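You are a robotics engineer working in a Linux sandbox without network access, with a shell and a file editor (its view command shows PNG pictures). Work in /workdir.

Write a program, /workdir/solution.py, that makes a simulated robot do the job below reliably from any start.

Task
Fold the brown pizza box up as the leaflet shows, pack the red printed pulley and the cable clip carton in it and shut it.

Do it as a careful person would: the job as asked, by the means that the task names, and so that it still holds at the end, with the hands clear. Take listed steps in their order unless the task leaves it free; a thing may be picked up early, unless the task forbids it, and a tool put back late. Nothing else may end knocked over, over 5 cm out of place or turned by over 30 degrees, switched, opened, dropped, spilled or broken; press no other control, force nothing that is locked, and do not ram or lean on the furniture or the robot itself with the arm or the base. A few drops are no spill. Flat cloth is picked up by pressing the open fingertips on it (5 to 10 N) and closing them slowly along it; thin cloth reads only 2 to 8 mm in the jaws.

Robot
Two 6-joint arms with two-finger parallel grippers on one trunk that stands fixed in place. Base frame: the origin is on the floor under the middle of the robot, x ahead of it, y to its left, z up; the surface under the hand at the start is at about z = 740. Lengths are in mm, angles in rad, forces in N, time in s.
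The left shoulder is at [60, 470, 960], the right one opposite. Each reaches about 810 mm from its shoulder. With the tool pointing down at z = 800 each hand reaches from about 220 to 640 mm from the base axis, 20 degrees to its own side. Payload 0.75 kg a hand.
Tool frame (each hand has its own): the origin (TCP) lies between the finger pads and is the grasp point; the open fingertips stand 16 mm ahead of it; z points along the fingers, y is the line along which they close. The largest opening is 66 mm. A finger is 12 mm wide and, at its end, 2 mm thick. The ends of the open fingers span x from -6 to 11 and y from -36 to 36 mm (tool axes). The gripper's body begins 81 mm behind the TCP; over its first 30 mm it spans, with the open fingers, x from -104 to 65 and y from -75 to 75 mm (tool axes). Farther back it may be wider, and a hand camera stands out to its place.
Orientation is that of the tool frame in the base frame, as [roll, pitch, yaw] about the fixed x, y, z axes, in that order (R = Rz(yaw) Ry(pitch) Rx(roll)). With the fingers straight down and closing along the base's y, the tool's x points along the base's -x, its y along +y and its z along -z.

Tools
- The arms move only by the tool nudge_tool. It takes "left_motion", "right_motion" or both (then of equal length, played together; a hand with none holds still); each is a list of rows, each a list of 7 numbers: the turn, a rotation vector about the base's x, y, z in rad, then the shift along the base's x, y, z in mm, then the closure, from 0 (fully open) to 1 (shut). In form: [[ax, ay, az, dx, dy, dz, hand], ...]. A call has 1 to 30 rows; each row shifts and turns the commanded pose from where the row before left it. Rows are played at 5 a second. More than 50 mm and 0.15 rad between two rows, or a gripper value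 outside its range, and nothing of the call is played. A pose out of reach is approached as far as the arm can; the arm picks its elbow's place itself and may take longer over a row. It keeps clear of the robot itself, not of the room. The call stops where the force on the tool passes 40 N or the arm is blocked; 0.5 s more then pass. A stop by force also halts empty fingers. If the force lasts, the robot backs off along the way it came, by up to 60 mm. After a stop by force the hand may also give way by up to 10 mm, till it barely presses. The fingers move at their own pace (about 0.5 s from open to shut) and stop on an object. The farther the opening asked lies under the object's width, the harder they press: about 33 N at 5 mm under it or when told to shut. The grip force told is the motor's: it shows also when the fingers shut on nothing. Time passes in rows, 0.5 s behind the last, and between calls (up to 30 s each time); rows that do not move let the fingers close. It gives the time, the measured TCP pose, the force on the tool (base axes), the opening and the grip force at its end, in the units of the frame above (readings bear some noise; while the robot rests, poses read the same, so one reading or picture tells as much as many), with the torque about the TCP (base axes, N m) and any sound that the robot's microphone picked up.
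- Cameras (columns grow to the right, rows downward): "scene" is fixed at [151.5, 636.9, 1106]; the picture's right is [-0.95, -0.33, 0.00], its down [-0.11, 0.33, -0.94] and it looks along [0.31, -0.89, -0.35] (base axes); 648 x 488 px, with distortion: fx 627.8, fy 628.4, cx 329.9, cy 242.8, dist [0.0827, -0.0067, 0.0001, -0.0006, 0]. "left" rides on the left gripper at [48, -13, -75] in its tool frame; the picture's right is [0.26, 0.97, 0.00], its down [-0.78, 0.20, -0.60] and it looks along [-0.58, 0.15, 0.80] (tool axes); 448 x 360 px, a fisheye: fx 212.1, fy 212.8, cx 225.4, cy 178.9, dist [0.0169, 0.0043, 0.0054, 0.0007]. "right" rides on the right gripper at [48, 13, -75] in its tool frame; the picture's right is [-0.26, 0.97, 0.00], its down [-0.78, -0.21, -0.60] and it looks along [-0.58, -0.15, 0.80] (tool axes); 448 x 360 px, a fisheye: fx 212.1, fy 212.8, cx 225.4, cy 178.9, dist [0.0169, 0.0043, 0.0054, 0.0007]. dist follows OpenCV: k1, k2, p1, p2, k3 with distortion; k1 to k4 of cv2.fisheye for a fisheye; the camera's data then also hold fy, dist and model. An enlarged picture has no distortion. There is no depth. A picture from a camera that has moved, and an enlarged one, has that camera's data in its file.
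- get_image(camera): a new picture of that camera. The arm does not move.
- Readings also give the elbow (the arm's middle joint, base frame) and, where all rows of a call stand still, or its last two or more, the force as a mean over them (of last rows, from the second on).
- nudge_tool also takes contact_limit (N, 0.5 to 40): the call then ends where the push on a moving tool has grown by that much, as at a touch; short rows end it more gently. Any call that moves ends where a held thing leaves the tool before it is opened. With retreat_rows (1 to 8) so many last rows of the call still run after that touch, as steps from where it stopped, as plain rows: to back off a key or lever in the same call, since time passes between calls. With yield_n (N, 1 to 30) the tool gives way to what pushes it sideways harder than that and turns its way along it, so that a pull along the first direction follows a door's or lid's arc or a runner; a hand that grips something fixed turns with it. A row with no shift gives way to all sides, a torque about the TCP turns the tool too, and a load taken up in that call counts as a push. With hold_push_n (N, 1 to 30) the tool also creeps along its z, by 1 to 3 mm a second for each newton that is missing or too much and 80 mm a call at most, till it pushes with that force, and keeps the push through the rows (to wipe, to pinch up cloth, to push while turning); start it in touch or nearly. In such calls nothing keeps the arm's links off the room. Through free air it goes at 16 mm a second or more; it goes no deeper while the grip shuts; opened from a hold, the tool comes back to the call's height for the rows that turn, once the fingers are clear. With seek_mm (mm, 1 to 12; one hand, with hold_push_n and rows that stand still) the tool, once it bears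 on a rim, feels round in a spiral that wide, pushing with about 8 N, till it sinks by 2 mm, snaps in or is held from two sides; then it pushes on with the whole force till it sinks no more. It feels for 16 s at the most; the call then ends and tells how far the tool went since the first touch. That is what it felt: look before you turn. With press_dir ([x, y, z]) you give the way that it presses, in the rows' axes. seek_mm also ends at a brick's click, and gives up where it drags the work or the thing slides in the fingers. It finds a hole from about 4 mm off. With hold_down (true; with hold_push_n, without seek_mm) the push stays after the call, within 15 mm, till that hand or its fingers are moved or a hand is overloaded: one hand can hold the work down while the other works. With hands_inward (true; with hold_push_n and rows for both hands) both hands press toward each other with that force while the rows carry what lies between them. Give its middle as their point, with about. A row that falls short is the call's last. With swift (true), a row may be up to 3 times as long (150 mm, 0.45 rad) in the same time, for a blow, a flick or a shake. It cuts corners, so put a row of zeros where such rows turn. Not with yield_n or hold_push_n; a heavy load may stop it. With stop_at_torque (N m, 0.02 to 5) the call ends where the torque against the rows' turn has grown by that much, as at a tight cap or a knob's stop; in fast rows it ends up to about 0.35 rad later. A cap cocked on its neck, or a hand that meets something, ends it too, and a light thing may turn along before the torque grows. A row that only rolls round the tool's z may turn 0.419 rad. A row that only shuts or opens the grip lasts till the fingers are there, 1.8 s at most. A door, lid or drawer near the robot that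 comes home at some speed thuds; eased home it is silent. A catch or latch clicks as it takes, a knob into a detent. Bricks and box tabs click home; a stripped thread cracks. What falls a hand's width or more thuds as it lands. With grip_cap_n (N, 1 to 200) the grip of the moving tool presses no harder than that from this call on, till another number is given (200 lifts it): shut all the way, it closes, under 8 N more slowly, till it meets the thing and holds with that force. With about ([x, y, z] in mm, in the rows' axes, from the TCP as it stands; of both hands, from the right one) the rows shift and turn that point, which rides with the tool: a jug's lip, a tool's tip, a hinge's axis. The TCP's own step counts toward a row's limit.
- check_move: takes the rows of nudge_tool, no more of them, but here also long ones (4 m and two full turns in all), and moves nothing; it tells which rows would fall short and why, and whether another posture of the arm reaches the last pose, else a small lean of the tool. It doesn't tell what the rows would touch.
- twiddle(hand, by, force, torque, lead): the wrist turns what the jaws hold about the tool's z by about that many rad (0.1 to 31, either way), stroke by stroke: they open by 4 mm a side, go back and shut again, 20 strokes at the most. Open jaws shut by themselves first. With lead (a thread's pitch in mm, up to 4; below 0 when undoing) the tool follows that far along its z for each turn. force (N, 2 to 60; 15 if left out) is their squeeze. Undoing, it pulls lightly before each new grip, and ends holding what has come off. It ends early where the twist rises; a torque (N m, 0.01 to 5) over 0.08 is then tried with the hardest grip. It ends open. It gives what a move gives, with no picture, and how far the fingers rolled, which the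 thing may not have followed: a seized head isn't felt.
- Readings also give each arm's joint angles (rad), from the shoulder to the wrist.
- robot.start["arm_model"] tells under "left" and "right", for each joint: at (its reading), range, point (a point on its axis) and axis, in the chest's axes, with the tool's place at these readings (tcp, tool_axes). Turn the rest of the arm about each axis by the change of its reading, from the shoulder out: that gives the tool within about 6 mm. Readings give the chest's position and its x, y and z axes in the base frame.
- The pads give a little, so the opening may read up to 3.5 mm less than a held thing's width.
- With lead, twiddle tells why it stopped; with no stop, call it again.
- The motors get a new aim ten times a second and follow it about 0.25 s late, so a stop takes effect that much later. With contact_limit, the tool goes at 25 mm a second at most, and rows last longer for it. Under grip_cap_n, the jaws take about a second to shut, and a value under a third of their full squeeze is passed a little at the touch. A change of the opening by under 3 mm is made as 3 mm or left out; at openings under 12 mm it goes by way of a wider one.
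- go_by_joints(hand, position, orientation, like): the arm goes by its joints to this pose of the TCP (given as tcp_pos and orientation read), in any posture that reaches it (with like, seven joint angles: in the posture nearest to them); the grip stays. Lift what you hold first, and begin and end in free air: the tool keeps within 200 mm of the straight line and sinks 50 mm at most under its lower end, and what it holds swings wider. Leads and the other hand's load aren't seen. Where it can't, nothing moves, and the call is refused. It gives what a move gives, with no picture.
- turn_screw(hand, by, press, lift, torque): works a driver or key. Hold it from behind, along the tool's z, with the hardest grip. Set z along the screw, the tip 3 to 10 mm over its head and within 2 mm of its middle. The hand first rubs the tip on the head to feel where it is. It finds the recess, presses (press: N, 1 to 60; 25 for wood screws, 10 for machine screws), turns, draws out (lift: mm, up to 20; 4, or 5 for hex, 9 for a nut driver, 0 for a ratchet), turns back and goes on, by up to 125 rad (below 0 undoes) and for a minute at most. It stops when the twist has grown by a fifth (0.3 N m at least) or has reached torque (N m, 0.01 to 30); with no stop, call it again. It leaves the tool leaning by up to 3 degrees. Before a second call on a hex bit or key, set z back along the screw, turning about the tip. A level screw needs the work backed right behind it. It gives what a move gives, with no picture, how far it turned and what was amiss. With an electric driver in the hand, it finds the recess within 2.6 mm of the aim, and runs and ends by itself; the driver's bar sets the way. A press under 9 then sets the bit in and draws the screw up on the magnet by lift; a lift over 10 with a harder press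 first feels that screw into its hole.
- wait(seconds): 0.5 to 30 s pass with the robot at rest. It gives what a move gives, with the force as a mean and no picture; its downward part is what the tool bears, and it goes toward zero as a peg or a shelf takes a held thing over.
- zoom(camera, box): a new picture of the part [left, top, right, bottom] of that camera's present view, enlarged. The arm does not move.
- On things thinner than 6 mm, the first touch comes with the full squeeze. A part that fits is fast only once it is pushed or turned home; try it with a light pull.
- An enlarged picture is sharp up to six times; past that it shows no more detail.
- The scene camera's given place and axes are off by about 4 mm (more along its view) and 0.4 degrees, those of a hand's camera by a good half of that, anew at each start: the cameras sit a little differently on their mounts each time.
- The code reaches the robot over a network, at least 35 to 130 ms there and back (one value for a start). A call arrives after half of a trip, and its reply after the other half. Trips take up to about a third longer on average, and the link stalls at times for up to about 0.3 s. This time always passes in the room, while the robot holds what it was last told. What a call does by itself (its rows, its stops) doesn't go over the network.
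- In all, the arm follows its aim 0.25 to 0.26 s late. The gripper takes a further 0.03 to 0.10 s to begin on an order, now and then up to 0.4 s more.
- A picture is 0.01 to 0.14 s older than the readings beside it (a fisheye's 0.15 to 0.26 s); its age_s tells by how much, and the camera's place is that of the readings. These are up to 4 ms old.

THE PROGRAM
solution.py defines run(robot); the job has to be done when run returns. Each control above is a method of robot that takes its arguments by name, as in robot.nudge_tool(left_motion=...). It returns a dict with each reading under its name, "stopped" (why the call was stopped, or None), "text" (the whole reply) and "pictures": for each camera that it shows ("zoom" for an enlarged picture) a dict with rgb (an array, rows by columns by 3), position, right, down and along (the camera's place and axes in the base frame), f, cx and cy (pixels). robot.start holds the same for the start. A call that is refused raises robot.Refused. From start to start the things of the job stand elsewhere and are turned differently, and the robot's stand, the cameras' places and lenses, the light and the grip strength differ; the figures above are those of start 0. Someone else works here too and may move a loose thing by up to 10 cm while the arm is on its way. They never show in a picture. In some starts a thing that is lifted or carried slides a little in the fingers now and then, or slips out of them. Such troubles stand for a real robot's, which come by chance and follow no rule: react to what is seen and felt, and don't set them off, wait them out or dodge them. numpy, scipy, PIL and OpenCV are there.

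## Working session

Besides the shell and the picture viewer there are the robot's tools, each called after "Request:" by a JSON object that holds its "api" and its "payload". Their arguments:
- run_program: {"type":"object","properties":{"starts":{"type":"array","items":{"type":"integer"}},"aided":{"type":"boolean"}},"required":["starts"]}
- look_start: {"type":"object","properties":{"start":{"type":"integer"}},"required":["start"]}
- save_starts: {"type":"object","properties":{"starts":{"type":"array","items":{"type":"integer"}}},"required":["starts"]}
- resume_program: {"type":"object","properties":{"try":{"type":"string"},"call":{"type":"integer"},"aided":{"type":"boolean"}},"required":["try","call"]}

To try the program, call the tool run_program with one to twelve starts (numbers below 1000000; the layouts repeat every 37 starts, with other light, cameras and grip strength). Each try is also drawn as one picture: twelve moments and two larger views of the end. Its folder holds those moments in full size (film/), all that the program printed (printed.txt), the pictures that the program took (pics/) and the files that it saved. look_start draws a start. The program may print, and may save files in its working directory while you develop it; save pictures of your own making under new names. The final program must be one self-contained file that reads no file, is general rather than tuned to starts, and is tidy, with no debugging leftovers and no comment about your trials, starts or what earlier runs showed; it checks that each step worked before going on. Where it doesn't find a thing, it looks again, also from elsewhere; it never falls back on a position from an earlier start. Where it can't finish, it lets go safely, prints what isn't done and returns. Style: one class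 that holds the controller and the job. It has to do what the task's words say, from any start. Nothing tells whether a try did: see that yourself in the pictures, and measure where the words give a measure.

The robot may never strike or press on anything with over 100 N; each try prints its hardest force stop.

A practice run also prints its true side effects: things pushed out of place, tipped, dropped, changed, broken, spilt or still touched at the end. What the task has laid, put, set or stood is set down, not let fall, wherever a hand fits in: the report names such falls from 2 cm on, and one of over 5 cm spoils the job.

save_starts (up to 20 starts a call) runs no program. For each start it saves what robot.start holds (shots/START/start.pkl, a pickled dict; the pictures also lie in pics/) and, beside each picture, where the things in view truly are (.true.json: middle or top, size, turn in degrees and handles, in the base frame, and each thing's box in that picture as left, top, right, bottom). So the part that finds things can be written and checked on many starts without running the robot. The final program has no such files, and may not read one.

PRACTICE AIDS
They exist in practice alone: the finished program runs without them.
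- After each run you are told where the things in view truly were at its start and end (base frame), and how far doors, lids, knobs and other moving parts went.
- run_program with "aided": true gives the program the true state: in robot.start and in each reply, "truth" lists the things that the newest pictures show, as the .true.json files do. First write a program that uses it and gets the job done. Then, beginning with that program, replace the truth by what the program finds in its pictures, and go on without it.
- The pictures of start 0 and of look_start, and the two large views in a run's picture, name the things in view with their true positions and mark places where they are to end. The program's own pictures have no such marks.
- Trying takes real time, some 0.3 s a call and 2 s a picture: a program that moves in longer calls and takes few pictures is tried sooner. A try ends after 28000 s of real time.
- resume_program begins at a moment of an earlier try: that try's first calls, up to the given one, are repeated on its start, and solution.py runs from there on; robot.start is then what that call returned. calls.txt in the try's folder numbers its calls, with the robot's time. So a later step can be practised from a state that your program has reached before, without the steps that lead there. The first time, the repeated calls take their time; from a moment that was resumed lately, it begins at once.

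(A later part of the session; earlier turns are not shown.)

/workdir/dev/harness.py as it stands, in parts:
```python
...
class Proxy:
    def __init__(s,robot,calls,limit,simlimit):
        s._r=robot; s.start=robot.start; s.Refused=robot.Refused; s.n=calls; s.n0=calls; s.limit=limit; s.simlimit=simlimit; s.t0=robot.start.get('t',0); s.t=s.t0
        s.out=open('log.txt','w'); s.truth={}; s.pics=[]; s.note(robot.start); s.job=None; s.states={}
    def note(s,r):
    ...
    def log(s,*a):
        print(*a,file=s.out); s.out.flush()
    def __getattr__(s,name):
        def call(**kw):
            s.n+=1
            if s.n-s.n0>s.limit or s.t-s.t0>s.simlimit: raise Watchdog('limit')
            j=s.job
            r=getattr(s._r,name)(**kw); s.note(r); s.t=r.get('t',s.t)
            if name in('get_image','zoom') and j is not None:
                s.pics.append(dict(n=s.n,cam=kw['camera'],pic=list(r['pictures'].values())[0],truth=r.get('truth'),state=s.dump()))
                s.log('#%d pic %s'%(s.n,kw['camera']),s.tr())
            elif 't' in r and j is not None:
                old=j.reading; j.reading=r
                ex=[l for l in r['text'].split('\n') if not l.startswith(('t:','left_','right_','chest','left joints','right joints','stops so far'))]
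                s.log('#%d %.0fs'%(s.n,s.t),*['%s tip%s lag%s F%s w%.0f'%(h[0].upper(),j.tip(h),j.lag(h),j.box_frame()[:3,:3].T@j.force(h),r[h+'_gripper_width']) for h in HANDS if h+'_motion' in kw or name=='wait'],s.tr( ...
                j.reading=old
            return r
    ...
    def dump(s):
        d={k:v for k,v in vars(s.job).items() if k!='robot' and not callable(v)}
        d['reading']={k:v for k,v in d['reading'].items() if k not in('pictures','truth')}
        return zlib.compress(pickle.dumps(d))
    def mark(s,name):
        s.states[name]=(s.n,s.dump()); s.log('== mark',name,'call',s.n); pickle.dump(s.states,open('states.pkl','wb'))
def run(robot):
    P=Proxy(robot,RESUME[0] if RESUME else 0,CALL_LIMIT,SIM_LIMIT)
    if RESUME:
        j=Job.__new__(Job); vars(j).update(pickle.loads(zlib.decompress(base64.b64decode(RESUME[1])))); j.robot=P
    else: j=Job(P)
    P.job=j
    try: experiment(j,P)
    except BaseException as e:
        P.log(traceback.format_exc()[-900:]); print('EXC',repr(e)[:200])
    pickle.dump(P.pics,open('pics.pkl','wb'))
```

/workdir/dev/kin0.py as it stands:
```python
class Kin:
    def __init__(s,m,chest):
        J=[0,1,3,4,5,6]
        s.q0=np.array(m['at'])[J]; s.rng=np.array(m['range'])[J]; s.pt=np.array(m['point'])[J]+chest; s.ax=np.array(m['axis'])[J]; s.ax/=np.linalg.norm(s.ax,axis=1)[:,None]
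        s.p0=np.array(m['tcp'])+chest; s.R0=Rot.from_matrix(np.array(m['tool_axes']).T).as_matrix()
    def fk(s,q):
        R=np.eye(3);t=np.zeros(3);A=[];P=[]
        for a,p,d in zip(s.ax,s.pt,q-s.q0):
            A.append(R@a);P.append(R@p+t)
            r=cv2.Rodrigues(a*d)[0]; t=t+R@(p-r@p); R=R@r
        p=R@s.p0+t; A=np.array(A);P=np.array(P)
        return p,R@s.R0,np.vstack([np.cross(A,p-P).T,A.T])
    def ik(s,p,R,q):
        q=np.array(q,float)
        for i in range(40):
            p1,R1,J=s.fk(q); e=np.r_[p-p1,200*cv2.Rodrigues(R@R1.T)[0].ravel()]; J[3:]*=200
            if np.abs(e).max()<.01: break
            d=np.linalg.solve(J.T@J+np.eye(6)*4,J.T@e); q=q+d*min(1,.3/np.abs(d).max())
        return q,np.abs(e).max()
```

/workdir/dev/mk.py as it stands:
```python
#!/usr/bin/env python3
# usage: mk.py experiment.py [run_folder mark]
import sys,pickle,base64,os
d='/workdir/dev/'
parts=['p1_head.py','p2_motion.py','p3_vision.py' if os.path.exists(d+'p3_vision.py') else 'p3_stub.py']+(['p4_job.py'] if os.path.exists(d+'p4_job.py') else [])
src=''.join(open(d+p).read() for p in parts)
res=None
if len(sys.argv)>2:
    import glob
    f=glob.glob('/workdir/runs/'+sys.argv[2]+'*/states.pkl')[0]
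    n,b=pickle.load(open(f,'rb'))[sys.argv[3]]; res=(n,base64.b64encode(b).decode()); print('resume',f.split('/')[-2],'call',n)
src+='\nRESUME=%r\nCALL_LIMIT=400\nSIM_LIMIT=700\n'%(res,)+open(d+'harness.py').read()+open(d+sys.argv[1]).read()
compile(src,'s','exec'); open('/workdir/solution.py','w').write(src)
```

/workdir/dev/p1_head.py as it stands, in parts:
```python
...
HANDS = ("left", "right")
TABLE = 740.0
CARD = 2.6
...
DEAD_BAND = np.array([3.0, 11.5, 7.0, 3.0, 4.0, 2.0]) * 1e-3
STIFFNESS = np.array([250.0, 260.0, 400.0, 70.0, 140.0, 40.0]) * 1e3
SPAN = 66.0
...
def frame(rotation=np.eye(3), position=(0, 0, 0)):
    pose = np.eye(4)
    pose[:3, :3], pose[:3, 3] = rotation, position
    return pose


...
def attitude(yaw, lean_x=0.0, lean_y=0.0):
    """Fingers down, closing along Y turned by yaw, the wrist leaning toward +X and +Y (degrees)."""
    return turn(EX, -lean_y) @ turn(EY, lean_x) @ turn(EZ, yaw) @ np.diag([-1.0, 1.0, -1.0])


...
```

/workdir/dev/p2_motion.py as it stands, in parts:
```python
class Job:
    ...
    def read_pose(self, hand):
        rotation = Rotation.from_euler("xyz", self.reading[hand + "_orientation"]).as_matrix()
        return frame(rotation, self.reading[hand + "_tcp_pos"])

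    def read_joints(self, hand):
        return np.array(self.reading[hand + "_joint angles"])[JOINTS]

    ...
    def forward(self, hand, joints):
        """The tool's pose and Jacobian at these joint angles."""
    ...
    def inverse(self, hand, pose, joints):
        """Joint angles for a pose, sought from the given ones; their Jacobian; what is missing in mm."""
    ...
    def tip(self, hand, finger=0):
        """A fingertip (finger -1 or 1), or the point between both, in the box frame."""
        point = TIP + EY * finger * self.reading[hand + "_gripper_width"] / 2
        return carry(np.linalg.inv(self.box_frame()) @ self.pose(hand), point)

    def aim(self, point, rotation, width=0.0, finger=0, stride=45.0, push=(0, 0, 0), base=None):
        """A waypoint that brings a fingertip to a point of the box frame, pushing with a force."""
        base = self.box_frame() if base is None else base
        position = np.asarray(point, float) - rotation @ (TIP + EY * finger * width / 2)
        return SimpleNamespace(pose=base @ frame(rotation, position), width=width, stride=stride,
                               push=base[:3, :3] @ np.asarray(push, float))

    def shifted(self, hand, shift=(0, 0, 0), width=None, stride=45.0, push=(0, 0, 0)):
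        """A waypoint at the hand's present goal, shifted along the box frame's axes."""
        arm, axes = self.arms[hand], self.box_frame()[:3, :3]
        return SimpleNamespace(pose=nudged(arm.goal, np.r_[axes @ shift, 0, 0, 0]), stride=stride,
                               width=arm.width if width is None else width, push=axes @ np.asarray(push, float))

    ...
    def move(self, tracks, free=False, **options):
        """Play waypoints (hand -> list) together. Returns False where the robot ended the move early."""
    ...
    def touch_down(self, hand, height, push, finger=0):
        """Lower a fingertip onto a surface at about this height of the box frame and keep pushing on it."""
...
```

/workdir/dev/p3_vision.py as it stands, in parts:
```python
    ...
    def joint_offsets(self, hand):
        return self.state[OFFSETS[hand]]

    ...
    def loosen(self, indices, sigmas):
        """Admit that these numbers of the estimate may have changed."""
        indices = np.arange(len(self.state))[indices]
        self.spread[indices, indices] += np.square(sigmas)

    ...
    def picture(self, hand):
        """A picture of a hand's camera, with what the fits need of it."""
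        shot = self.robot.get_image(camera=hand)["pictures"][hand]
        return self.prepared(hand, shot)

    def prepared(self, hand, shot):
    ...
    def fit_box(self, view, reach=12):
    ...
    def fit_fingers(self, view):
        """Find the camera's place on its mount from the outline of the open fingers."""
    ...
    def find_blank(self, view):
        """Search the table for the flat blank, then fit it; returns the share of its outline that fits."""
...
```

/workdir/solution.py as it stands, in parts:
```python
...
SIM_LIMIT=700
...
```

View /workdir/m1.png

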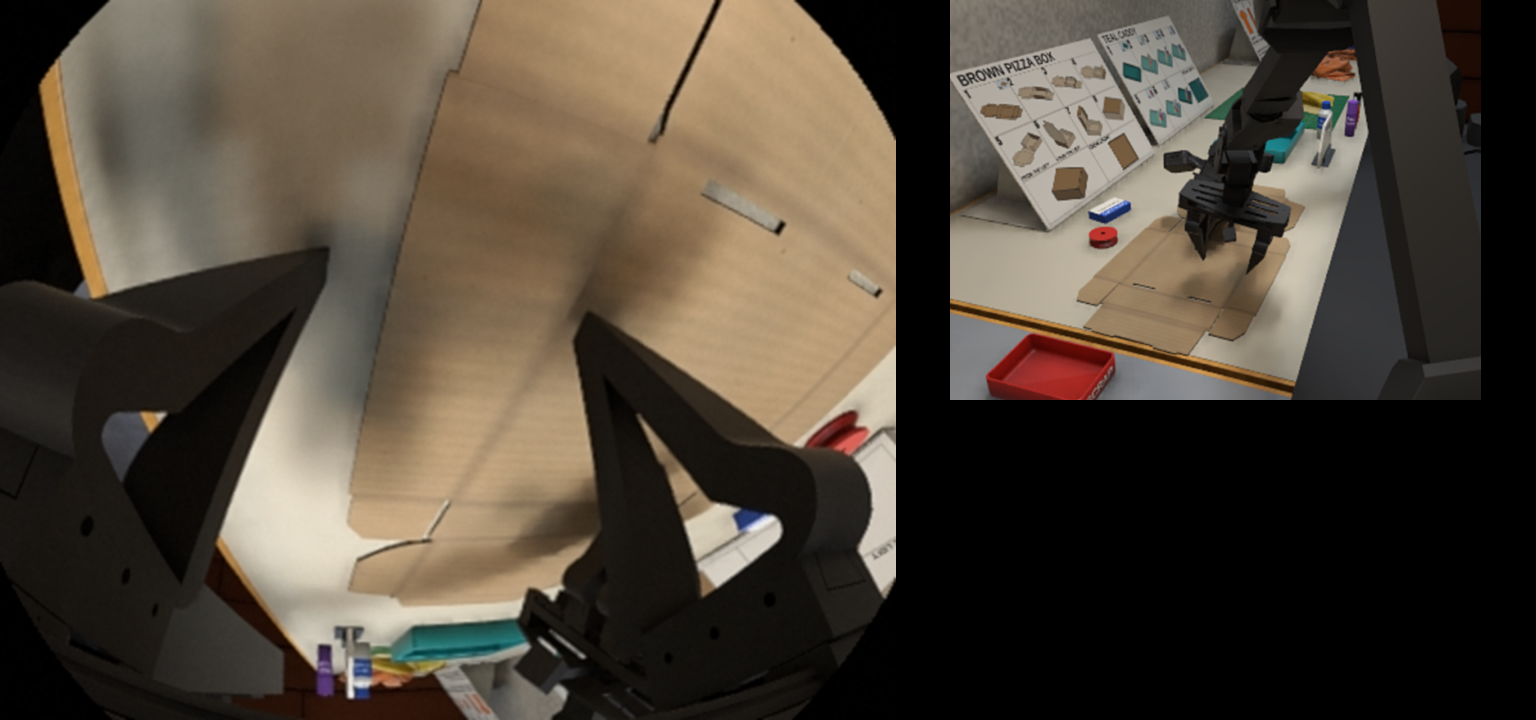

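```bash
cd /workdir/dev; cat > e3.py <<'E'
CALL_LIMIT=60; SIM_LIMIT=100
def look(j,P,h,reach=12):
    v=j.picture(h); sh=j.fit_box(v,reach)
    P.log('  fit',h,round(sh,2),j.state[:3],'ang',j.state[3:17].round(),'tip',j.tip(h,-1))
def experiment(j,P):
    L=attitude(-90,-8,8); z0=3.6
    def at(x,z,**k): return j.aim((x,35,z),L,66,-1,stride=6,**k)
    for x in (-138,-133,-129,-125,-121):
        j.move({'left':[at(x,z0)]})
    look(j,P,'left')
    for x,z in ((-121,z0+4),(-121,z0+8),(-119,z0+14),(-112,z0+22)):
        j.move({'left':[at(x,z)]})
    j.picture('left')
    P.mark('b')
    def arc(a,r,**k): return j.aim((-81.5-r*np.cos(np.radians(a)),35,z0+r*np.sin(np.radians(a))),L,66,-1,stride=6,**k)
    j.move({'left':[arc(60,38)]})
    for a in (90,110,130):
        j.move({'left':[arc(a,40)]})
        j.move({'left':[arc(a-25,42),arc(a-45,52)]})
        j.reading=P.wait(seconds=2)
E
./mk.py e3.py 010 a
```

```text
resume 010_start9 call 13
```

Request:
{"api": "resume_program", "payload": {"try": "010_start9", "call": 13, "aided": true}}

```text
start 9: the program ran to its end; ended at 44 s after 21 calls; force stops 0; side effects: order box is still touched; picture: runs/011_start9/film.png
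truly, at the start (base frame, mm): brown pizza box middle [393.0, 12.0, 741.0], turned 178.0 degrees; red printed pulley middle [570.0, -9.0, 748.0], turned 13.0 degrees; brown pizza box inside top [393.0, 11.0, 743.0], turned 178.0 degrees; cable clip carton middle [612.0, -105.0, 748.0], turned 76.0 degrees; brown pizza box right front ear middle [291.0, 128.0, 741.0], turned to -0.0 degrees (shut 90.0, open 0.0); brown pizza box front wall middle [396.0, 123.0, 741.0], turned to -0.0 degrees (shut 90.0, open 0.0); brown pizza box wall top middle [397.0, 151.0, 741.0], turned to -0.0 degrees (shut 90.0, open 0.0); brown pizza box right side middle [287.0, 16.0, 741.0], turned to 0.0 degrees (shut 90.0, open 0.0); brown pizza box inner wall middle [398.0, 179.0, 741.0], turned to 0.0 degrees (shut 90.0, open 0.0); brown pizza box left front ear middle [502.0, 121.0, 741.0], turned to -0.0 degrees (shut 90.0, open 0.0); brown pizza box left side middle [499.0, 9.0, 741.0], turned to 0.0 degrees (shut 90.0, open 0.0); brown pizza box right back ear middle [283.0, -95.0, 741.0], turned to 0.0 degrees (shut 90.0, open 0.0); brown pizza box back wall middle [389.0, -99.0, 741.0], turned to -0.0 degrees (shut 90.0, open 0.0); brown pizza box right lid wing middle [290.0, -205.0, 741.0], turned to 0.0 degrees (shut 90.0, open 0.0); brown pizza box lid middle [386.0, -205.0, 741.0], turned to 0.0 degrees (shut 90.0, open 0.0); red scrap tray middle [455.0, 295.0, 754.0], turned -90.0 degrees
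truly, at the end (base frame, mm): brown pizza box middle [395.0, 14.0, 741.0], turned 178.0 degrees; red printed pulley middle [570.0, -9.0, 748.0], turned 13.0 degrees; brown pizza box inside top [395.0, 12.0, 743.0], turned 178.0 degrees; cable clip carton middle [612.0, -105.0, 748.0], turned 76.0 degrees; brown pizza box back wall middle [391.0, -97.0, 741.0], turned to 0.1 degrees (shut 90.0, open 0.0); brown pizza box right side middle [289.0, 18.0, 742.0], turned to 0.7 degrees (shut 90.0, open 0.0); brown pizza box left side middle [501.0, 10.0, 742.0], turned to 0.1 degrees (shut 90.0, open 0.0); brown pizza box left back ear middle [497.0, -100.0, 742.0], turned to 0.1 degrees (shut 90.0, open 0.0); brown pizza box front wall middle [399.0, 125.0, 742.0], turned to 0.1 degrees (shut 90.0, open 0.0); brown pizza box right front ear middle [293.0, 130.0, 742.0], turned to -0.0 degrees (shut 90.0, open 0.0); brown pizza box right back ear middle [285.0, -93.0, 742.0], turned to 0.1 degrees (shut 90.0, open 0.0); brown pizza box wall top middle [400.0, 153.0, 742.0], turned to -0.0 degrees (shut 90.0, open 0.0); brown pizza box inner wall middle [401.0, 181.0, 742.0], turned to -0.0 degrees (shut 90.0, open 0.0); brown pizza box lid middle [387.0, -203.0, 742.0], turned to -0.1 degrees (shut 90.0, open 0.0); brown pizza box left front ear middle [505.0, 123.0, 742.0], turned to -0.0 degrees (shut 90.0, open 0.0); brown pizza box right lid wing middle [291.0, -203.0, 742.0], turned to -0.0 degrees (shut 90.0, open 0.0)
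truly, parts that move: brown pizza box right front ear turns from 90 (shut) to 0 (open) degrees: -0 at the start, -0 to -0 on the way, -0 at the end; brown pizza box front wall turns from 90 (shut) to 0 (open) degrees: -0 at the start, -0 to 0.1 on the way, 0.1 at the end; brown pizza box wall top turns from 90 (shut) to 0 (open) degrees: -0 at the start, -0 to -0 on the way, -0 at the end; brown pizza box right side turns from 90 (shut) to 0 (open) degrees: 0 at the start, 0 to 5.3 on the way, 0.7 at the end; brown pizza box inner wall turns from 90 (shut) to 0 (open) degrees: 0 at the start, 0 to 0 on the way, -0 at the end; brown pizza box left front ear turns from 90 (shut) to 0 (open) degrees: -0 at the start, -0 to -0 on the way, -0 at the end; brown pizza box left side turns from 90 (shut) to 0 (open) degrees: 0 at the start, 0 to 0.1 on the way, 0.1 at the end; brown pizza box right back ear turns from 90 (shut) to 0 (open) degrees: 0 at the start, 0 to 0.1 on the way, 0.1 at the end
```

```bash
cd /workdir; ./lg
```

```text
05:09:59
/workdir/runs/011_start9
#14 15s L tip[-104.3 37 8.3] lag[1.1 1.3 0.2] F[-2.5 5 2.4] w66 box[394, 14, 741] -2 t0 
#15 16s L tip[-100.9 36.5 8.2] lag[-0.5 0.8 0.1] F[-4.2 5.5 4] w66 box[394, 14, 741] -2 t0 
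#16 16s L tip[-96.9 36.9 8] lag[-0.5 1.2 -0.2] F[-4.6 4.5 1.8] w66 box[394, 14, 741] -2 t0 
#17 17s L tip[-96.7 34.8 7.9] lag[-4.2 -0.9 -0.2] F[-5.3 4.7 4.5] w66 box[394, 14, 741] -2 t0 
#18 18s L tip[-96.6 34.1 7.9] lag[-8.1 -1.6 -0.3] F[-7 5.5 6.4] w66 box[394, 14, 741] -2 t0 
#19 pic left box[394, 14, 741] -2 t0 
 fit left 1.0 [401.6 15.9 -2] ang [0 0 0 0 0 0 -0 -0 -0 0 -0 0 -0 -0.] tip [-129.5 34.3 3.7]
#20 19s L tip[-96.6 34.7 8] lag[-8.1 -1.1 -4.1] F[-4.4 0.4 -2.5] w66 box[394, 14, 741] -2 t0 
#21 20s L tip[-96.5 34.7 8.7] lag[-8 -1.1 -7.4] F[-2.9 -1.2 -4] w66 box[395, 14, 741] -2 t0 
#22 21s L tip[-96.3 34.5 13.4] lag[-9.8 -1.3 -8.7] F[-4.3 -0.7 -4.4] w66 box[395, 14, 741] -2 t0 nS=5
#23 22s L tip[-77.4 38.3 26.7] lag[2 2.6 -3.5] F[-0.1 -0.2 -3.3] w66 box[395, 14, 741] -2 t0 
#24 pic left box[395, 14, 741] -2 t0 
== mark b call 24
#25 23s L tip[-65.2 38.3 36.3] lag[2.7 2.5 -4.8] F[-0.2 0.4 -2.6] w66 box[395, 14, 741] -2 t0 
#26 25s L tip[-46.3 38 46.5] lag[2.6 2.3 -1.7] F[-2.9 4.2 0.9] w66 box[395, 14, 741] -2 t0 
#27 27s L tip[-82.9 38 40.8] lag[2.8 2.3 -4.1] F[2.9 -5.6 -2.5] w66 box[395, 14, 741] -2 t0 
#28 30s L tip[-83.1 38.2 41.1] lag[2.6 2.5 -3.8] F[2.6 -4.4 -2.2] w66 R tip[9.5 -44.1 4.1] lag[0.7 0.1 0] F[-1.9 -2.8 13.3] w0 box[395, 14, 741] -2 t0 
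#29 32s L tip[-31.7 38.5 44] lag[3.5 2.7 -1.8] F[-3.4 4.3 0.2] w66 box[395, 14, 741] -2 t0 
#30 34s L tip[-66.4 38.4 51.4] lag[4.5 2.6 -3.8] F[3.1 -4.3 -2] w66 box[395, 14, 741] -2 t0 
#31 37s L tip[-66.8 38.9 51.6] lag[4 3.1 -3.6] F[3.5 -4.4 -2.8] w66 R tip[9.5 -44.1 4.1] lag[0.7 0.1 0] F[-1.3 -1.7 15.1] w0 box[395, 14, 741] -2 t0 
#32 39s L tip[-21.1 37.2 37.2] lag[2.1 1.4 -1.6] F[-4.5 3.9 0.9] w66 box[395, 14, 741] -2 t0 
#33 41s L tip[-49 39.2 55.8] lag[4.4 3.4 -4.2] F[3.9 -4.5 -2.9] w66 box[395, 14, 741] -2 t0 
#34 44s L tip[-49.6 39.1 56] lag[3.8 3.3 -3.9] F[3.3 -3.5 -2.2] w66 R tip[9.5 -44 4.1] lag[0.7 0.2 0] F[-2 -1.4 13.6] w0 box[395, 14, 741] -2 t0 
```

```bash
cd /workdir/dev; cat > ld.py <<'E'
import pickle,zlib,glob,numpy as np
src=''.join(open('/workdir/dev/'+p).read() for p in ['p1_head.py','p2_motion.py','p3_vision.py']+(['p4_job.py'] if glob.glob('/workdir/dev/p4_job.py') else []))
exec(src)
np.set_printoptions(precision=2,suppress=True,linewidth=200)
def load(run,mark):
    n,b=pickle.load(open(glob.glob('/workdir/runs/'+run+'*/states.pkl')[0],'rb'))[mark]
    j=Job.__new__(Job); vars(j).update(pickle.loads(zlib.decompress(b))); return j
def pics(run):
    out=[]
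    for p in pickle.load(open(glob.glob('/workdir/runs/'+run+'*/pics.pkl')[0],'rb')):
        j=Job.__new__(Job); vars(j).update(pickle.loads(zlib.decompress(p['state']))); p['job']=j; out.append(p)
    return out
E
python3 -c "
from ld import *
j=load('010','a')
for h in HANDS:
    J=j.forward(h,j.read_joints(h))[1]; print(j.read_joints(h))
    C=J@np.diag(1/STIFFNESS)@J[:3].T; print(C[:3]); print(C[3:]*1000); print('K at fixed R',np.linalg.inv(J@np.diag(1/STIFFNESS)@J.T)[:3,:3]); print(J[:3]*DEAD_BAND)
"; cat an1.py; cat ../runs/011_start9/calls.txt | tail -3
```

```text
[ 1.07  0.61  1.74 -0.    0.63 -0.41]
[[ 1.02  0.1   0.31]
 [ 0.1   0.9  -0.57]
 [ 0.31 -0.57  0.99]]
[[-0.84  2.73 -2.3 ]
 [-1.66  0.84 -1.27]
 [ 0.59  0.33 -0.  ]]
K at fixed R [[ 3.87 -4.04 -0.29]
 [-4.04  8.99  0.53]
 [-0.29  0.53  2.12]]
[[-1.22 -1.09 -1.38 -0.31 -0.38  0.  ]
 [-0.67  1.98  2.5  -0.17  0.69 -0.  ]
 [-0.   -5.36 -1.71 -0.   -0.13  0.  ]]
[ 0.8   0.74  1.68  1.06  0.31 -0.05]
[[ 1.27 -0.37  0.53]
 [-0.37  0.79  0.54]
 [ 0.53  0.54  1.4 ]]
[[ 0.77  1.25  2.27]
 [-1.94 -0.33 -1.85]
 [-2.59  1.   -0.44]]
K at fixed R [[ 8.4   7.63  1.27]
 [ 7.63 10.43  2.16]
 [ 1.27  2.16  5.17]]
[[-1.29 -1.64 -1.89  0.02 -0.78  0.  ]
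 [ 1.03 -1.69 -1.94  0.15  0.15 -0.  ]
 [ 0.   -6.3  -2.12  0.11 -0.06 -0.  ]]
import glob
exec(open('dev/base0.py').read()); exec(open('dev/kin0.py').read())
m,log=pickle.load(open('runs/006_start0/log.pkl','rb'))
for h in ['left','right']:
    K=Kin(m[h],np.array([0,0,960.])); ref=None
    for i,(tag,cmd,r) in enumerate([l for l in log if l[0]=='press'][2:8]):
        q=np.array(r[h+'_joint angles'])[[0,1,3,4,5,6]]
        pm,Rm=np.array(r[h+'_tcp_pos']),Rot.from_euler('xyz',r[h+'_orientation']).as_matrix()
        qm,_=K.ik(pm,Rm,q)
        qc,e=K.ik(*cmd[h],q); p,R,J=K.fk(q)
        if ref is None: ref=(qm-qc,np.array(r[h+'_force']),np.array(r[h+'_ft_torque']))
        F=r[h+'_force']-ref[1]
        tau=J[:3].T@F/1000+J[3:].T@np.cross(R@[0.004,0,0.016],F)
        print(h[0],cmd[h][0][2],pm[2],((qm-qc-ref[0])*1000).round(),tau,F)
32 39.0 s nudge_tool
33 41.1 s nudge_tool
34 43.7 s wait
```

```bash
cd /workdir/dev; cat > e3.py <<'E'
CALL_LIMIT=60; SIM_LIMIT=100
def look(j,P,h,reach=12):
    v=j.picture(h); sh=j.fit_box(v,reach)
    P.log('  fit',h,round(sh,2),j.state[:3],'ang',j.state[3:17].round(),'tip',j.tip(h,-1))
def experiment(j,P):
    L=attitude(-90,-8,8); z0=3.6
    def at(x,z,**k): return j.aim((x,35,z),L,66,-1,stride=6,**k)
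    def arc(a,r,f=0,**k):
        d=np.array([-np.cos(np.radians(a)),0,np.sin(np.radians(a))])
        return j.aim(np.array([-81.5,35,z0])+r*d,L,66,-1,stride=6,push=-f*d,**k)
    j.move({'left':[at(-129,z0)],'right':[j.shifted('right',push=(-4,0,-22))]})
    j.move({'left':[arc(0,48,8),arc(0,48,15)]})
    for a in (6,12,20,30):
        j.move({'left':[arc(a,48,15)]})
    j.picture('left')
    P.mark('b')
    j.move({'left':[arc(45,42,5)]})
    j.move({'left':[arc(60,38)]})
    for a in (90,110,130):
        j.move({'left':[arc(a,40)]})
        j.move({'left':[arc(a-25,42),arc(a-45,52)]})
        j.reading=P.wait(seconds=2)
E
./mk.py e3.py 010 a
```

```text
resume 010_start9 call 13
```

Request:
{"api": "resume_program", "payload": {"try": "010_start9", "call": 13, "aided": true}}

```text
start 9: the program ran to its end; ended at 43 s after 18 calls; force stops 0; side effects: order box is still touched; picture: runs/012_start9/film.png
truly, at the start (base frame, mm): brown pizza box middle [393.0, 12.0, 741.0], turned 178.0 degrees; red printed pulley middle [570.0, -9.0, 748.0], turned 13.0 degrees; brown pizza box inside top [393.0, 11.0, 743.0], turned 178.0 degrees; cable clip carton middle [612.0, -105.0, 748.0], turned 76.0 degrees; brown pizza box right front ear middle [291.0, 128.0, 741.0], turned to -0.0 degrees (shut 90.0, open 0.0); brown pizza box front wall middle [396.0, 123.0, 741.0], turned to -0.0 degrees (shut 90.0, open 0.0); brown pizza box wall top middle [397.0, 151.0, 741.0], turned to -0.0 degrees (shut 90.0, open 0.0); brown pizza box right side middle [287.0, 16.0, 741.0], turned to 0.0 degrees (shut 90.0, open 0.0); brown pizza box inner wall middle [398.0, 179.0, 741.0], turned to 0.0 degrees (shut 90.0, open 0.0); brown pizza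 box left front ear middle [502.0, 121.0, 741.0], turned to -0.0 degrees (shut 90.0, open 0.0); brown pizza box left side middle [499.0, 9.0, 741.0], turned to 0.0 degrees (shut 90.0, open 0.0); brown pizza box right back ear middle [283.0, -95.0, 741.0], turned to 0.0 degrees (shut 90.0, open 0.0); brown pizza box back wall middle [389.0, -99.0, 741.0], turned to -0.0 degrees (shut 90.0, open 0.0); brown pizza box right lid wing middle [290.0, -205.0, 741.0], turned to 0.0 degrees (shut 90.0, open 0.0); brown pizza box lid middle [386.0, -205.0, 741.0], turned to 0.0 degrees (shut 90.0, open 0.0); red scrap tray middle [455.0, 295.0, 754.0], turned -90.0 degrees
truly, at the end (base frame, mm): brown pizza box middle [395.0, 14.0, 741.0], turned 178.0 degrees; red printed pulley middle [570.0, -9.0, 748.0], turned 13.0 degrees; brown pizza box inside top [395.0, 13.0, 743.0], turned 178.0 degrees; cable clip carton middle [612.0, -105.0, 748.0], turned 76.0 degrees; brown pizza box back wall middle [391.0, -97.0, 741.0], turned to 0.1 degrees (shut 90.0, open 0.0); brown pizza box right side middle [289.0, 18.0, 742.0], turned to 0.7 degrees (shut 90.0, open 0.0); brown pizza box left side middle [501.0, 10.0, 742.0], turned to 0.1 degrees (shut 90.0, open 0.0); brown pizza box left back ear middle [497.0, -100.0, 742.0], turned to 0.1 degrees (shut 90.0, open 0.0); brown pizza box right front ear middle [293.0, 131.0, 742.0], turned to 0.0 degrees (shut 90.0, open 0.0); brown pizza box front wall middle [399.0, 126.0, 742.0], turned to 0.1 degrees (shut 90.0, open 0.0); brown pizza box right back ear middle [285.0, -92.0, 742.0], turned to 0.1 degrees (shut 90.0, open 0.0); brown pizza box wall top middle [400.0, 153.0, 742.0], turned to -0.0 degrees (shut 90.0, open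 0.0); brown pizza box inner wall middle [401.0, 181.0, 742.0], turned to -0.0 degrees (shut 90.0, open 0.0); brown pizza box lid middle [387.0, -203.0, 742.0], turned to -0.1 degrees (shut 90.0, open 0.0); brown pizza box left front ear middle [505.0, 123.0, 742.0], turned to -0.0 degrees (shut 90.0, open 0.0); brown pizza box right lid wing middle [291.0, -202.0, 742.0], turned to -0.0 degrees (shut 90.0, open 0.0)
truly, parts that move: brown pizza box right front ear turns from 90 (shut) to 0 (open) degrees: -0 at the start, -0 to -0 on the way, 0 at the end; brown pizza box front wall turns from 90 (shut) to 0 (open) degrees: -0 at the start, -0 to 0.1 on the way, 0.1 at the end; brown pizza box wall top turns from 90 (shut) to 0 (open) degrees: -0 at the start, -0 to -0 on the way, -0 at the end; brown pizza box right side turns from 90 (shut) to 0 (open) degrees: 0 at the start, 0 to 3.6 on the way, 0.7 at the end; brown pizza box inner wall turns from 90 (shut) to 0 (open) degrees: 0 at the start, 0 to 0 on the way, -0 at the end; brown pizza box left front ear turns from 90 (shut) to 0 (open) degrees: -0 at the start, -0 to -0 on the way, -0 at the end; brown pizza box left side turns from 90 (shut) to 0 (open) degrees: 0 at the start, 0 to 0.1 on the way, 0.1 at the end; brown pizza box right back ear turns from 90 (shut) to 0 (open) degrees: 0 at the start, 0 to 0.1 on the way, 0.1 at the end
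```

```bash
cd /workdir; ./lg
```

```text
05:12:05
/workdir/runs/012_start9
#14 15s L tip[-103.5 34.2 8] lag[-7.1 -1.4 -0.2] F[-9.6 7.8 9.5] w66 R tip[9.3 -44.4 3.8] lag[0.5 -0.2 -0.4] F[-3.2 -6.9 23.6] w0 box[394, 14, 741] -2 t0 
#15 16s L tip[-95.8 35.3 8.8] lag[0.9 -0.4 0.6] F[-6.4 2.2 1.7] w66 box[395, 14, 741] -2 t0 
#16 17s L tip[-95.8 35.4 9.1] lag[0.6 -0.2 -4] F[-5.9 0.1 -4.1] w66 box[395, 14, 741] -2 t0 
#17 18s L tip[-95.7 35.6 11.5] lag[-0.1 -0.1 -6.6] F[-4.7 -1.4 -5.5] w66 box[395, 14, 741] -2 t0 nS=4
#18 19s L tip[-77.4 44.6 20.4] lag[16.4 8.9 -4.1] F[0.3 0.3 -3.5] w66 box[395, 14, 741] -2 t0 
#19 20s L tip[-76.8 44.8 24.8] lag[13.5 9 -7.4] F[0.9 0 -2.8] w66 box[395, 14, 741] -2 t0 
#20 pic left box[395, 14, 741] -2 t0 
== mark b call 20
#21 21s L tip[-74.5 41.4 30.1] lag[4 5.6 -7.7] F[-2.3 2.3 -0.6] w66 box[395, 14, 741] -2 t0 
#22 22s L tip[-65.6 38.3 38.4] lag[2.2 2.6 -2.6] F[-2 3.4 -0.1] w66 box[395, 14, 741] -2 t0 
#23 24s L tip[-45 38 46.6] lag[3.9 2.3 -1.6] F[-3.6 4 1] w66 box[395, 14, 741] -2 t0 
#24 26s L tip[-83.1 37.5 41.2] lag[2.6 1.8 -3.7] F[3.6 -4.6 -1.7] w66 box[395, 14, 741] -2 t0 
#25 28s L tip[-83.3 37.6 41.5] lag[2.3 1.9 -3.4] F[3.8 -4.6 -2.2] w66 R tip[9.9 -44.2 4.2] lag[1.1 0.1 -0] F[-1.8 -4.4 23.2] w0 box[395, 14, 741] -2 t0 
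#26 31s L tip[-32.5 38.5 43.9] lag[2.7 2.7 -1.9] F[-4.2 4.8 0.1] w66 box[395, 14, 741] -2 t0 
#27 33s L tip[-68 38.2 51.4] lag[2.8 2.4 -3.8] F[4.1 -5.8 -3] w66 box[395, 14, 741] -2 t0 
#28 35s L tip[-68.2 38.3 51.7] lag[2.6 2.6 -3.5] F[3.8 -5.3 -2.1] w66 R tip[10 -44.1 4.2] lag[1.2 0.2 -0] F[-2.8 -4.2 23.3] w0 box[395, 14, 741] -2 t0 
#29 38s L tip[-20.3 39.7 37.3] lag[2.9 3.9 -1.5] F[-4 4.2 1.4] w66 box[395, 14, 741] -2 t0 
#30 40s L tip[-51.3 37.9 56.9] lag[2.1 2.2 -3.1] F[4.9 -4.6 -2.7] w66 box[395, 14, 741] -2 t0 
#31 42s L tip[-51.6 38.3 57.2] lag[1.8 2.6 -2.8] F[2.8 -4.6 -2.6] w66 R tip[10 -44 4.2] lag[1.2 0.3 0] F[-2.1 -3.8 24.3] w0 box[395, 14, 741] -2 t0 
```

```bash
cd /workdir/dev; python3 - <<'E'
s=open('harness.py').read()
s=s.replace("s.job=None; s.states={}","s.job=None; s.states={}; s.raw=[]")
s=s.replace("                old=j.reading; j.reading=r\n","                old=j.reading; j.reading=r\n                s.raw.append((s.n,{k:v for k,v in r.items() if k!='pictures'},{h:a.command.copy() for h,a in j.arms.items()}))\n")
s=s.replace("    pickle.dump(P.pics,open('pics.pkl','wb'))","    pickle.dump(P.pics,open('pics.pkl','wb')); pickle.dump(P.raw,open('raw.pkl','wb'))")
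open('harness.py','w').write(s)
E
cat > e3.py <<'E'
CALL_LIMIT=60; SIM_LIMIT=100
def experiment(j,P):
    L=attitude(-90,-8,8); z0=3.6
    def at(x,z,**k): return j.aim((x,35,z),L,66,-1,stride=6,**k)
    def arc(a,r,f=0,**k):
        d=np.array([-np.cos(np.radians(a)),0,np.sin(np.radians(a))])
        return j.aim(np.array([-81.5,35,z0])+r*d,L,66,-1,stride=6,push=-f*d,**k)
    j.move({'left':[at(-129,z0)],'right':[j.shifted('right',push=(-4,0,-25))]})
    j.move({'left':[arc(0,48,8),arc(0,48,15)]})
    j.move({'left':[arc(0,48,25)]})
    j.move({'left':[arc(0,48,35)]})
    for a in (6,12,20,30):
        j.move({'left':[arc(a,48,35)]})
    j.picture('left')
    P.mark('b')
    j.move({'left':[arc(45,42,5)]})
    j.move({'left':[arc(60,38)]})
    for a in (90,110,130):
        j.move({'left':[arc(a,40)]})
        j.move({'left':[arc(a-25,42),arc(a-45,52)]})
    j.move({'right':[j.shifted('right',push=(10,0,-25))]})
    j.move({'right':[j.shifted('right',push=(0,10,-25))]})
    j.move({'right':[j.shifted('right',push=(0,-10,-25))]})
E
./mk.py e3.py 010 a
```

```text
resume 010_start9 call 13
```

Request:
{"api": "resume_program", "payload": {"try": "010_start9", "call": 13, "aided": true}}

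```text
start 9: the program ran to its end; ended at 39 s after 20 calls; force stops 0; side effects: order box is still touched; picture: runs/013_start9/film.png
truly, at the start (base frame, mm): brown pizza box middle [393.0, 12.0, 741.0], turned 178.0 degrees; red printed pulley middle [570.0, -9.0, 748.0], turned 13.0 degrees; brown pizza box inside top [393.0, 11.0, 743.0], turned 178.0 degrees; cable clip carton middle [612.0, -105.0, 748.0], turned 76.0 degrees; brown pizza box right front ear middle [291.0, 128.0, 741.0], turned to -0.0 degrees (shut 90.0, open 0.0); brown pizza box front wall middle [396.0, 123.0, 741.0], turned to -0.0 degrees (shut 90.0, open 0.0); brown pizza box wall top middle [397.0, 151.0, 741.0], turned to -0.0 degrees (shut 90.0, open 0.0); brown pizza box right side middle [287.0, 16.0, 741.0], turned to 0.0 degrees (shut 90.0, open 0.0); brown pizza box inner wall middle [398.0, 179.0, 741.0], turned to 0.0 degrees (shut 90.0, open 0.0); brown pizza box left front ear middle [502.0, 121.0, 741.0], turned to -0.0 degrees (shut 90.0, open 0.0); brown pizza box left side middle [499.0, 9.0, 741.0], turned to 0.0 degrees (shut 90.0, open 0.0); brown pizza box right back ear middle [283.0, -95.0, 741.0], turned to 0.0 degrees (shut 90.0, open 0.0); brown pizza box back wall middle [389.0, -99.0, 741.0], turned to -0.0 degrees (shut 90.0, open 0.0); brown pizza box right lid wing middle [290.0, -205.0, 741.0], turned to 0.0 degrees (shut 90.0, open 0.0); brown pizza box lid middle [386.0, -205.0, 741.0], turned to 0.0 degrees (shut 90.0, open 0.0); red scrap tray middle [455.0, 295.0, 754.0], turned -90.0 degrees
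truly, at the end (base frame, mm): brown pizza box middle [401.0, 12.0, 741.0], turned 176.0 degrees; red printed pulley middle [570.0, -9.0, 748.0], turned 13.0 degrees; brown pizza box inside top [401.0, 10.0, 743.0], turned 176.0 degrees; cable clip carton middle [612.0, -105.0, 748.0], turned 76.0 degrees; brown pizza box back wall middle [393.0, -99.0, 741.0], turned to 0.2 degrees (shut 90.0, open 0.0); brown pizza box right side middle [295.0, 19.0, 742.0], turned to 1.0 degrees (shut 90.0, open 0.0); brown pizza box left side middle [507.0, 4.0, 742.0], turned to 0.1 degrees (shut 90.0, open 0.0); brown pizza box left back ear middle [499.0, -106.0, 742.0], turned to 0.1 degrees (shut 90.0, open 0.0); brown pizza box right front ear middle [304.0, 132.0, 742.0], turned to 0.0 degrees (shut 90.0, open 0.0); brown pizza box front wall middle [409.0, 123.0, 742.0], turned to 0.4 degrees (shut 90.0, open 0.0); brown pizza box right back ear middle [288.0, -91.0, 742.0], turned to 0.1 degrees (shut 90.0, open 0.0); brown pizza box wall top middle [411.0, 151.0, 742.0], turned to -0.0 degrees (shut 90.0, open 0.0); brown pizza box inner wall middle [413.0, 178.0, 742.0], turned to -0.0 degrees (shut 90.0, open 0.0); brown pizza box lid middle [386.0, -205.0, 742.0], turned to -0.2 degrees (shut 90.0, open 0.0); brown pizza box left front ear middle [515.0, 117.0, 742.0], turned to -0.0 degrees (shut 90.0, open 0.0); brown pizza box right lid wing middle [290.0, -201.0, 742.0], turned to -0.0 degrees (shut 90.0, open 0.0)
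truly, parts that move: brown pizza box right front ear turns from 90 (shut) to 0 (open) degrees: -0 at the start, -0 to -0 on the way, 0 at the end; brown pizza box front wall turns from 90 (shut) to 0 (open) degrees: -0 at the start, -0 to 0.4 on the way, 0.4 at the end; brown pizza box wall top turns from 90 (shut) to 0 (open) degrees: -0 at the start, -0 to -0 on the way, -0 at the end; brown pizza box right side turns from 90 (shut) to 0 (open) degrees: 0 at the start, 0 to 1.9 on the way, 1 at the end; brown pizza box inner wall turns from 90 (shut) to 0 (open) degrees: 0 at the start, 0 to 0 on the way, -0 at the end; brown pizza box left front ear turns from 90 (shut) to 0 (open) degrees: -0 at the start, -0 to -0 on the way, -0 at the end; brown pizza box left side turns from 90 (shut) to 0 (open) degrees: 0 at the start, 0 to 0.1 on the way, 0.1 at the end; brown pizza box right back ear turns from 90 (shut) to 0 (open) degrees: 0 at the start, 0 to 0.1 on the way, 0.1 at the end
```

```bash
cd /workdir; ./lg; cd dev; cat > an2.py <<'E'
from ld import *
import sys
j=load('010','a')
raw=pickle.load(open(glob.glob('/workdir/runs/'+sys.argv[1]+'*/raw.pkl')[0],'rb'))
for h in HANDS:
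    D=[];T=[]
    for n,r,cmd in raw:
        j.reading=r; q=j.read_joints(h)
        qm,J,_=j.inverse(h,j.read_pose(h),q); qc,_,_=j.inverse(h,cmd[h],qm)
        w=np.r_[r[h+'_force'],np.array(r[h+'_ft_torque'])*1000]
        D.append(qc-qm); T.append(-J.T@w/1000)
        if h=='left' and n<24: print(n,((qc-qm)*1000).round(),T[-1])
    D=np.array(D);T=np.array(T)
    for k in range(6):
        p=np.polyfit(D[:,k],T[:,k],1); print(h,k,p.round(2),'res',(T[:,k]-np.polyval(p,D[:,k])).std().round(3),'range',np.ptp(D[:,k]).round(3))
E
python3 an2.py 013
```

```text
05:14:34
/workdir/runs/013_start9
#14 15s L tip[-104 34.4 7.9] lag[-7.5 -1.3 -0.2] F[-6 4.9 7.7] w66 R tip[9.3 -44.4 3.9] lag[0.5 -0.1 -0.3] F[-2.8 -7.6 25.9] w0 box[394, 14, 741] -2 t0 
#15 16s L tip[-95.7 36.7 8.5] lag[1.1 1.1 0.4] F[-8.5 4.7 -0.3] w66 box[395, 14, 741] -2 t0 
#16 17s L tip[-95.3 36.2 8.6] lag[1.4 0.6 0.5] F[-12 6.3 0.9] w66 box[395, 14, 741] -2 t0 
#17 18s L tip[-90 36.4 10] lag[6.4 0.8 1.8] F[-13.7 6.3 1.5] w66 box[399, 12, 741] -3 t0 nS=1
#18 18s L tip[-89.2 36.7 10.6] lag[6.9 1 -2.6] F[-10.7 4.1 -2.9] w66 box[400, 12, 741] -4 t0 nS=2
#19 19s L tip[-87.8 35.9 12.7] lag[7.6 0.2 -5.5] F[-10.2 0 -3.2] w66 box[401, 12, 741] -4 t0 nS=2
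#20 20s L tip[-59.1 49.2 20.8] lag[34.2 13.4 -3.8] F[0.6 -2.5 -3.5] w66 box[401, 12, 741] -4 t0 nS=1
#21 21s L tip[-62.5 52.5 21.4] lag[27.5 16.6 -10.8] F[0.5 -0.9 -3.7] w66 box[401, 12, 741] -4 t0 nS=1
#22 pic left box[401, 12, 741] -4 t0 nS=1
== mark b call 22
#23 23s L tip[-71.5 44.2 27.2] lag[7.1 8.2 -10.7] F[-2.1 1.6 -0.9] w66 box[401, 12, 741] -4 t0 nS=1
#24 24s L tip[-66.4 39.3 34.5] lag[1.6 3.4 -6.6] F[-2.3 2.8 -0.6] w66 box[401, 12, 741] -4 t0 nS=1
#25 25s L tip[-46.1 37.7 46.3] lag[2.7 2 -1.8] F[-2.9 3.5 0.9] w66 box[401, 12, 741] -4 t0 nS=1
#26 27s L tip[-82.4 38.1 41.6] lag[3.2 2.5 -3.3] F[3.3 -4.9 -2.4] w66 box[401, 12, 741] -4 t0 nS=1
#27 30s L tip[-31.9 38.7 43.8] lag[3.3 3 -2] F[-4.2 5.2 0.7] w66 box[401, 12, 741] -4 t0 
#28 32s L tip[-68.4 37.7 52.3] lag[2.6 1.9 -3] F[4.5 -6.1 -2] w66 box[401, 12, 741] -4 t0 
#29 34s L tip[-20.6 38.5 37.3] lag[2.6 2.8 -1.5] F[-3.8 4.5 1.7] w66 box[401, 12, 741] -4 t0 
#30 36s L tip[-50.2 39.2 56.3] lag[3.2 3.4 -3.7] F[3.6 -5.4 -2.5] w66 box[401, 12, 741] -4 t0 
#31 37s R tip[14.5 -46.3 4.1] lag[5.6 -2.1 -0.1] F[-6.2 -4.7 25.7] w0 box[401, 12, 741] -4 t0 
#32 38s R tip[14.5 -46.4 4.1] lag[5.6 -2.1 -0.1] F[0.7 -6.1 21.5] w0 box[401, 12, 741] -4 t0 
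#33 39s R tip[14.6 -46.5 4.2] lag[5.6 -2.3 -0] F[-0.7 0.9 27.1] w0 box[401, 12, 741] -4 t0 
14 [-13.  16. -16. -43. -20.  42.] [-1.21  1.86 -1.39 -0.46 -1.57 -0.02]
15 [-21.   5. -17. -49. -24.  36.] [-2.16 -1.68 -3.37 -0.68 -1.55 -0.05]
16 [-36.   2. -22. -64. -29.  51.] [-3.23 -2.09 -4.72 -0.95 -2.49 -0.01]
17 [-48.  -1. -25. -58. -34.  52.] [-3.88 -2.08 -5.05 -1.18 -2.74 -0.01]
18 [-48. -22. -26. -51. -22.  47.] [-3.22 -3.15 -4.4  -0.93 -1.84  0.01]
19 [-48. -25. -18. -51. -20.  33.] [-4.   -2.6  -3.03 -1.3  -1.15 -0.13]
20 [ 10. -17.  -8. -32.  -7.  30.] [-0.5  -1.11  0.16 -0.15  0.5  -0.01]
21 [  7. -13. -14. -39.  -6.  39.] [-0.1  -1.44 -0.4   0.02  0.24  0.05]
23 [ 12.  -5.  -7. -26. -16.  26.] [-0.39 -0.74 -1.07 -0.05 -0.39  0.04]
left 0 [63.51 -0.67] res 0.271 range 0.063
left 1 [29.11 -0.57] res 1.076 range 0.041
left 2 [187.05   0.37] res 0.755 range 0.04
left 3 [35.91  1.08] res 0.214 range 0.038
left 4 [69.93  0.95] res 1.201 range 0.028
left 5 [-0.65  0.01] res 0.041 range 0.033
right 0 [91.89  0.08] res 0.307 range 0.034
right 1 [156.2    4.23] res 0.486 range 0.015
right 2 [148.07   6.33] res 0.766 range 0.011
right 3 [ 1.68 -0.78] res 0.129 range 0.05
right 4 [66.83 -0.63] res 0.193 range 0.022
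right 5 [ 2.79 -0.19] res 0.036 range 0.046
```

```bash
cd /workdir; python3 - <<'E'
import json,glob
for s in range(20):
    T={}
    for f in glob.glob(f'shots/{s}/*.true.json')+glob.glob(f'shots/{s}/*/*.true.json'):
        d=json.load(open(f)); d=d if isinstance(d,list) else d.get('things',d)
        for t in d: T[t['name']]=t
    g=lambda n:(T[n]['centre'][:2],round(T[n]['yaw'])) if n in T else None
    b=g('brown pizza box'); print(s,b[0],(b[1]%360)-180,'pul',g('red printed pulley'),'cart',g('cable clip carton'),'tray',g('red scrap tray'))
E
```

```text
0 [380.0, -54.0] 24 pul ([580.0, 16.0], 78) cart ([602.0, -98.0], 87) tray ([455.0, 345.0], -90)
1 [387.0, 10.0] 13 pul ([596.0, -76.0], -171) cart ([587.0, 59.0], -170) tray ([455.0, 295.0], -90)
2 [416.0, 74.0] 0 pul ([619.0, -61.0], 167) cart ([584.0, 223.0], 111) tray ([505.0, 395.0], -90)
3 [376.0, -2.0] -12 pul ([544.0, -101.0], 149) cart ([568.0, 125.0], -11) tray None
4 [362.0, 58.0] 30 pul ([605.0, 107.0], -29) cart ([595.0, -26.0], -9) tray None
5 [385.0, 95.0] -6 pul ([557.0, 130.0], -78) cart ([542.0, -112.0], 17) tray None
6 [424.0, -28.0] 21 pul ([646.0, 85.0], 87) cart ([628.0, -110.0], 156) tray None
7 [439.0, 204.0] -7 pul ([644.0, 136.0], -147) cart ([635.0, -68.0], 69) tray ([505.0, 495.0], -90)
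8 [337.0, -21.0] -7 pul ([575.0, 106.0], -80) cart ([531.0, -121.0], 119) tray None
9 [393.0, 12.0] -2 pul ([570.0, -9.0], 13) cart ([612.0, -105.0], 76) tray ([455.0, 295.0], -90)
10 [323.0, -103.0] -32 pul ([548.0, 37.0], 163) cart ([538.0, -215.0], -80) tray ([455.0, 295.0], -90)
11 [378.0, -65.0] 28 pul ([586.0, 10.0], -51) cart ([575.0, 118.0], -126) tray None
12 [372.0, 20.0] 5 pul ([637.0, 84.0], 101) cart ([573.0, -159.0], 92) tray None
13 [344.0, -58.0] -25 pul ([570.0, 86.0], -120) cart ([559.0, -170.0], -4) tray None
14 [377.0, -5.0] 11 pul ([580.0, -26.0], -105) cart ([594.0, 150.0], -119) tray None
15 [356.0, 87.0] 5 pul ([573.0, 210.0], 4) cart ([570.0, -207.0], -5) tray None
16 [378.0, -6.0] -7 pul ([574.0, 167.0], 20) cart ([568.0, -115.0], 158) tray None
17 [317.0, -13.0] 23 pul ([581.0, -8.0], 87) cart ([585.0, 87.0], -57) tray None
18 [454.0, -110.0] -38 pul ([565.0, 172.0], -165) cart ([669.0, -176.0], 124) tray None
19 [386.0, 16.0] 15 pul ([573.0, 145.0], -168) cart ([609.0, 235.0], -105) tray ([455.0, 395.0], -90)
```

```bash
cd /workdir/dev; sed -i 's/STIFFNESS = np.array(\[250.0, 260.0, 400.0, 70.0, 140.0, 40.0\])/STIFFNESS = np.array([85.0, 220.0, 250.0, 45.0, 80.0, 30.0])/' p1_head.py
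cat > e4.py <<'E'
CALL_LIMIT=90; SIM_LIMIT=130
def look(j,P,h,reach=12):
    v=j.picture(h); sh=j.fit_box(v,reach)
    P.log('  fit',h,round(sh,2),j.state[:3],'ang',j.state[3:17].round(),'dq',(j.joint_offsets(h)*1000).round())
def ang(P,n): return P.truth['brown pizza box '+n]['now']
def experiment(j,P):
    import os; P.log(os.getcwd())
    for h in HANDS: j.fit_fingers(j.prepared(h,j.reading['pictures'][h]))
    W=frame(position=(0,0,TABLE))
    j.move({'left':[j.aim((380,170,230),attitude(-90,0,5),66,base=W)],'right':[j.aim((380,-250,230),attitude(90,0,-5),66,base=W)]},free=True)
    j.find_blank(j.picture('left')); look(j,P,'right',28)
    H=attitude(0,-10,-35); L=attitude(-90,-8,0)
    j.move({'right':[j.aim((0,-55,90),H,66)],'left':[j.aim((-138,45,90),L,66,-1)]},free=True)
    look(j,P,'left'); look(j,P,'right')
    j.move({'right':[j.aim((0,-55,14),H)],'left':[j.aim((-138,45,12),L,66,-1)]},free=True)
    j.touch_down('right',CARD,25)
    j.loosen(slice(0,3),[2,2,.7]); look(j,P,'left')
    P.mark('a')
    for name,L in (('square',attitude(-90,-8,0)),('corner',attitude(-105,-8,8)),('corner2',attitude(-75,-8,8)),('steep',attitude(-90,-20,0))):
        P.log('VARIANT',name)
        j.move({'left':[j.aim((-136,45,20),L,66,-1),j.aim((-136,45,10),L,66,-1)]},free=True)
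        j.loosen(slice(0,3),[1,1,.5]); look(j,P,'left')
        z0=j.touch_down('left',0,4,-1); P.log('z0',z0)
        def arc(a,r,f=0,**k):
            d=np.array([-np.cos(np.radians(a)),0,np.sin(np.radians(a))])
            return j.aim(np.array([-81.5,45,z0])+r*d,L,66,-1,stride=8,push=-f*d,**k)
        j.move({'left':[arc(0,49,0),arc(0,49,5),arc(0,49,11)]})
        P.log(j.tip('left',-1))
        j.move({'left':[arc(10,49,11),arc(20,49,11),arc(30,48,11)]})
        if ang(P,'right side')>10: break
    j.picture('left')
    P.mark('b')
    j.move({'left':[arc(45,42,5)]})
    j.move({'left':[arc(60,38)]})
    for a in (90,110,130):
        j.move({'left':[arc(a,40)]})
        j.move({'left':[arc(a-25,42),arc(a-45,52)]})
        j.reading=P.wait(seconds=2)
E
./mk.py e4.py
```

```text
(no output)
```

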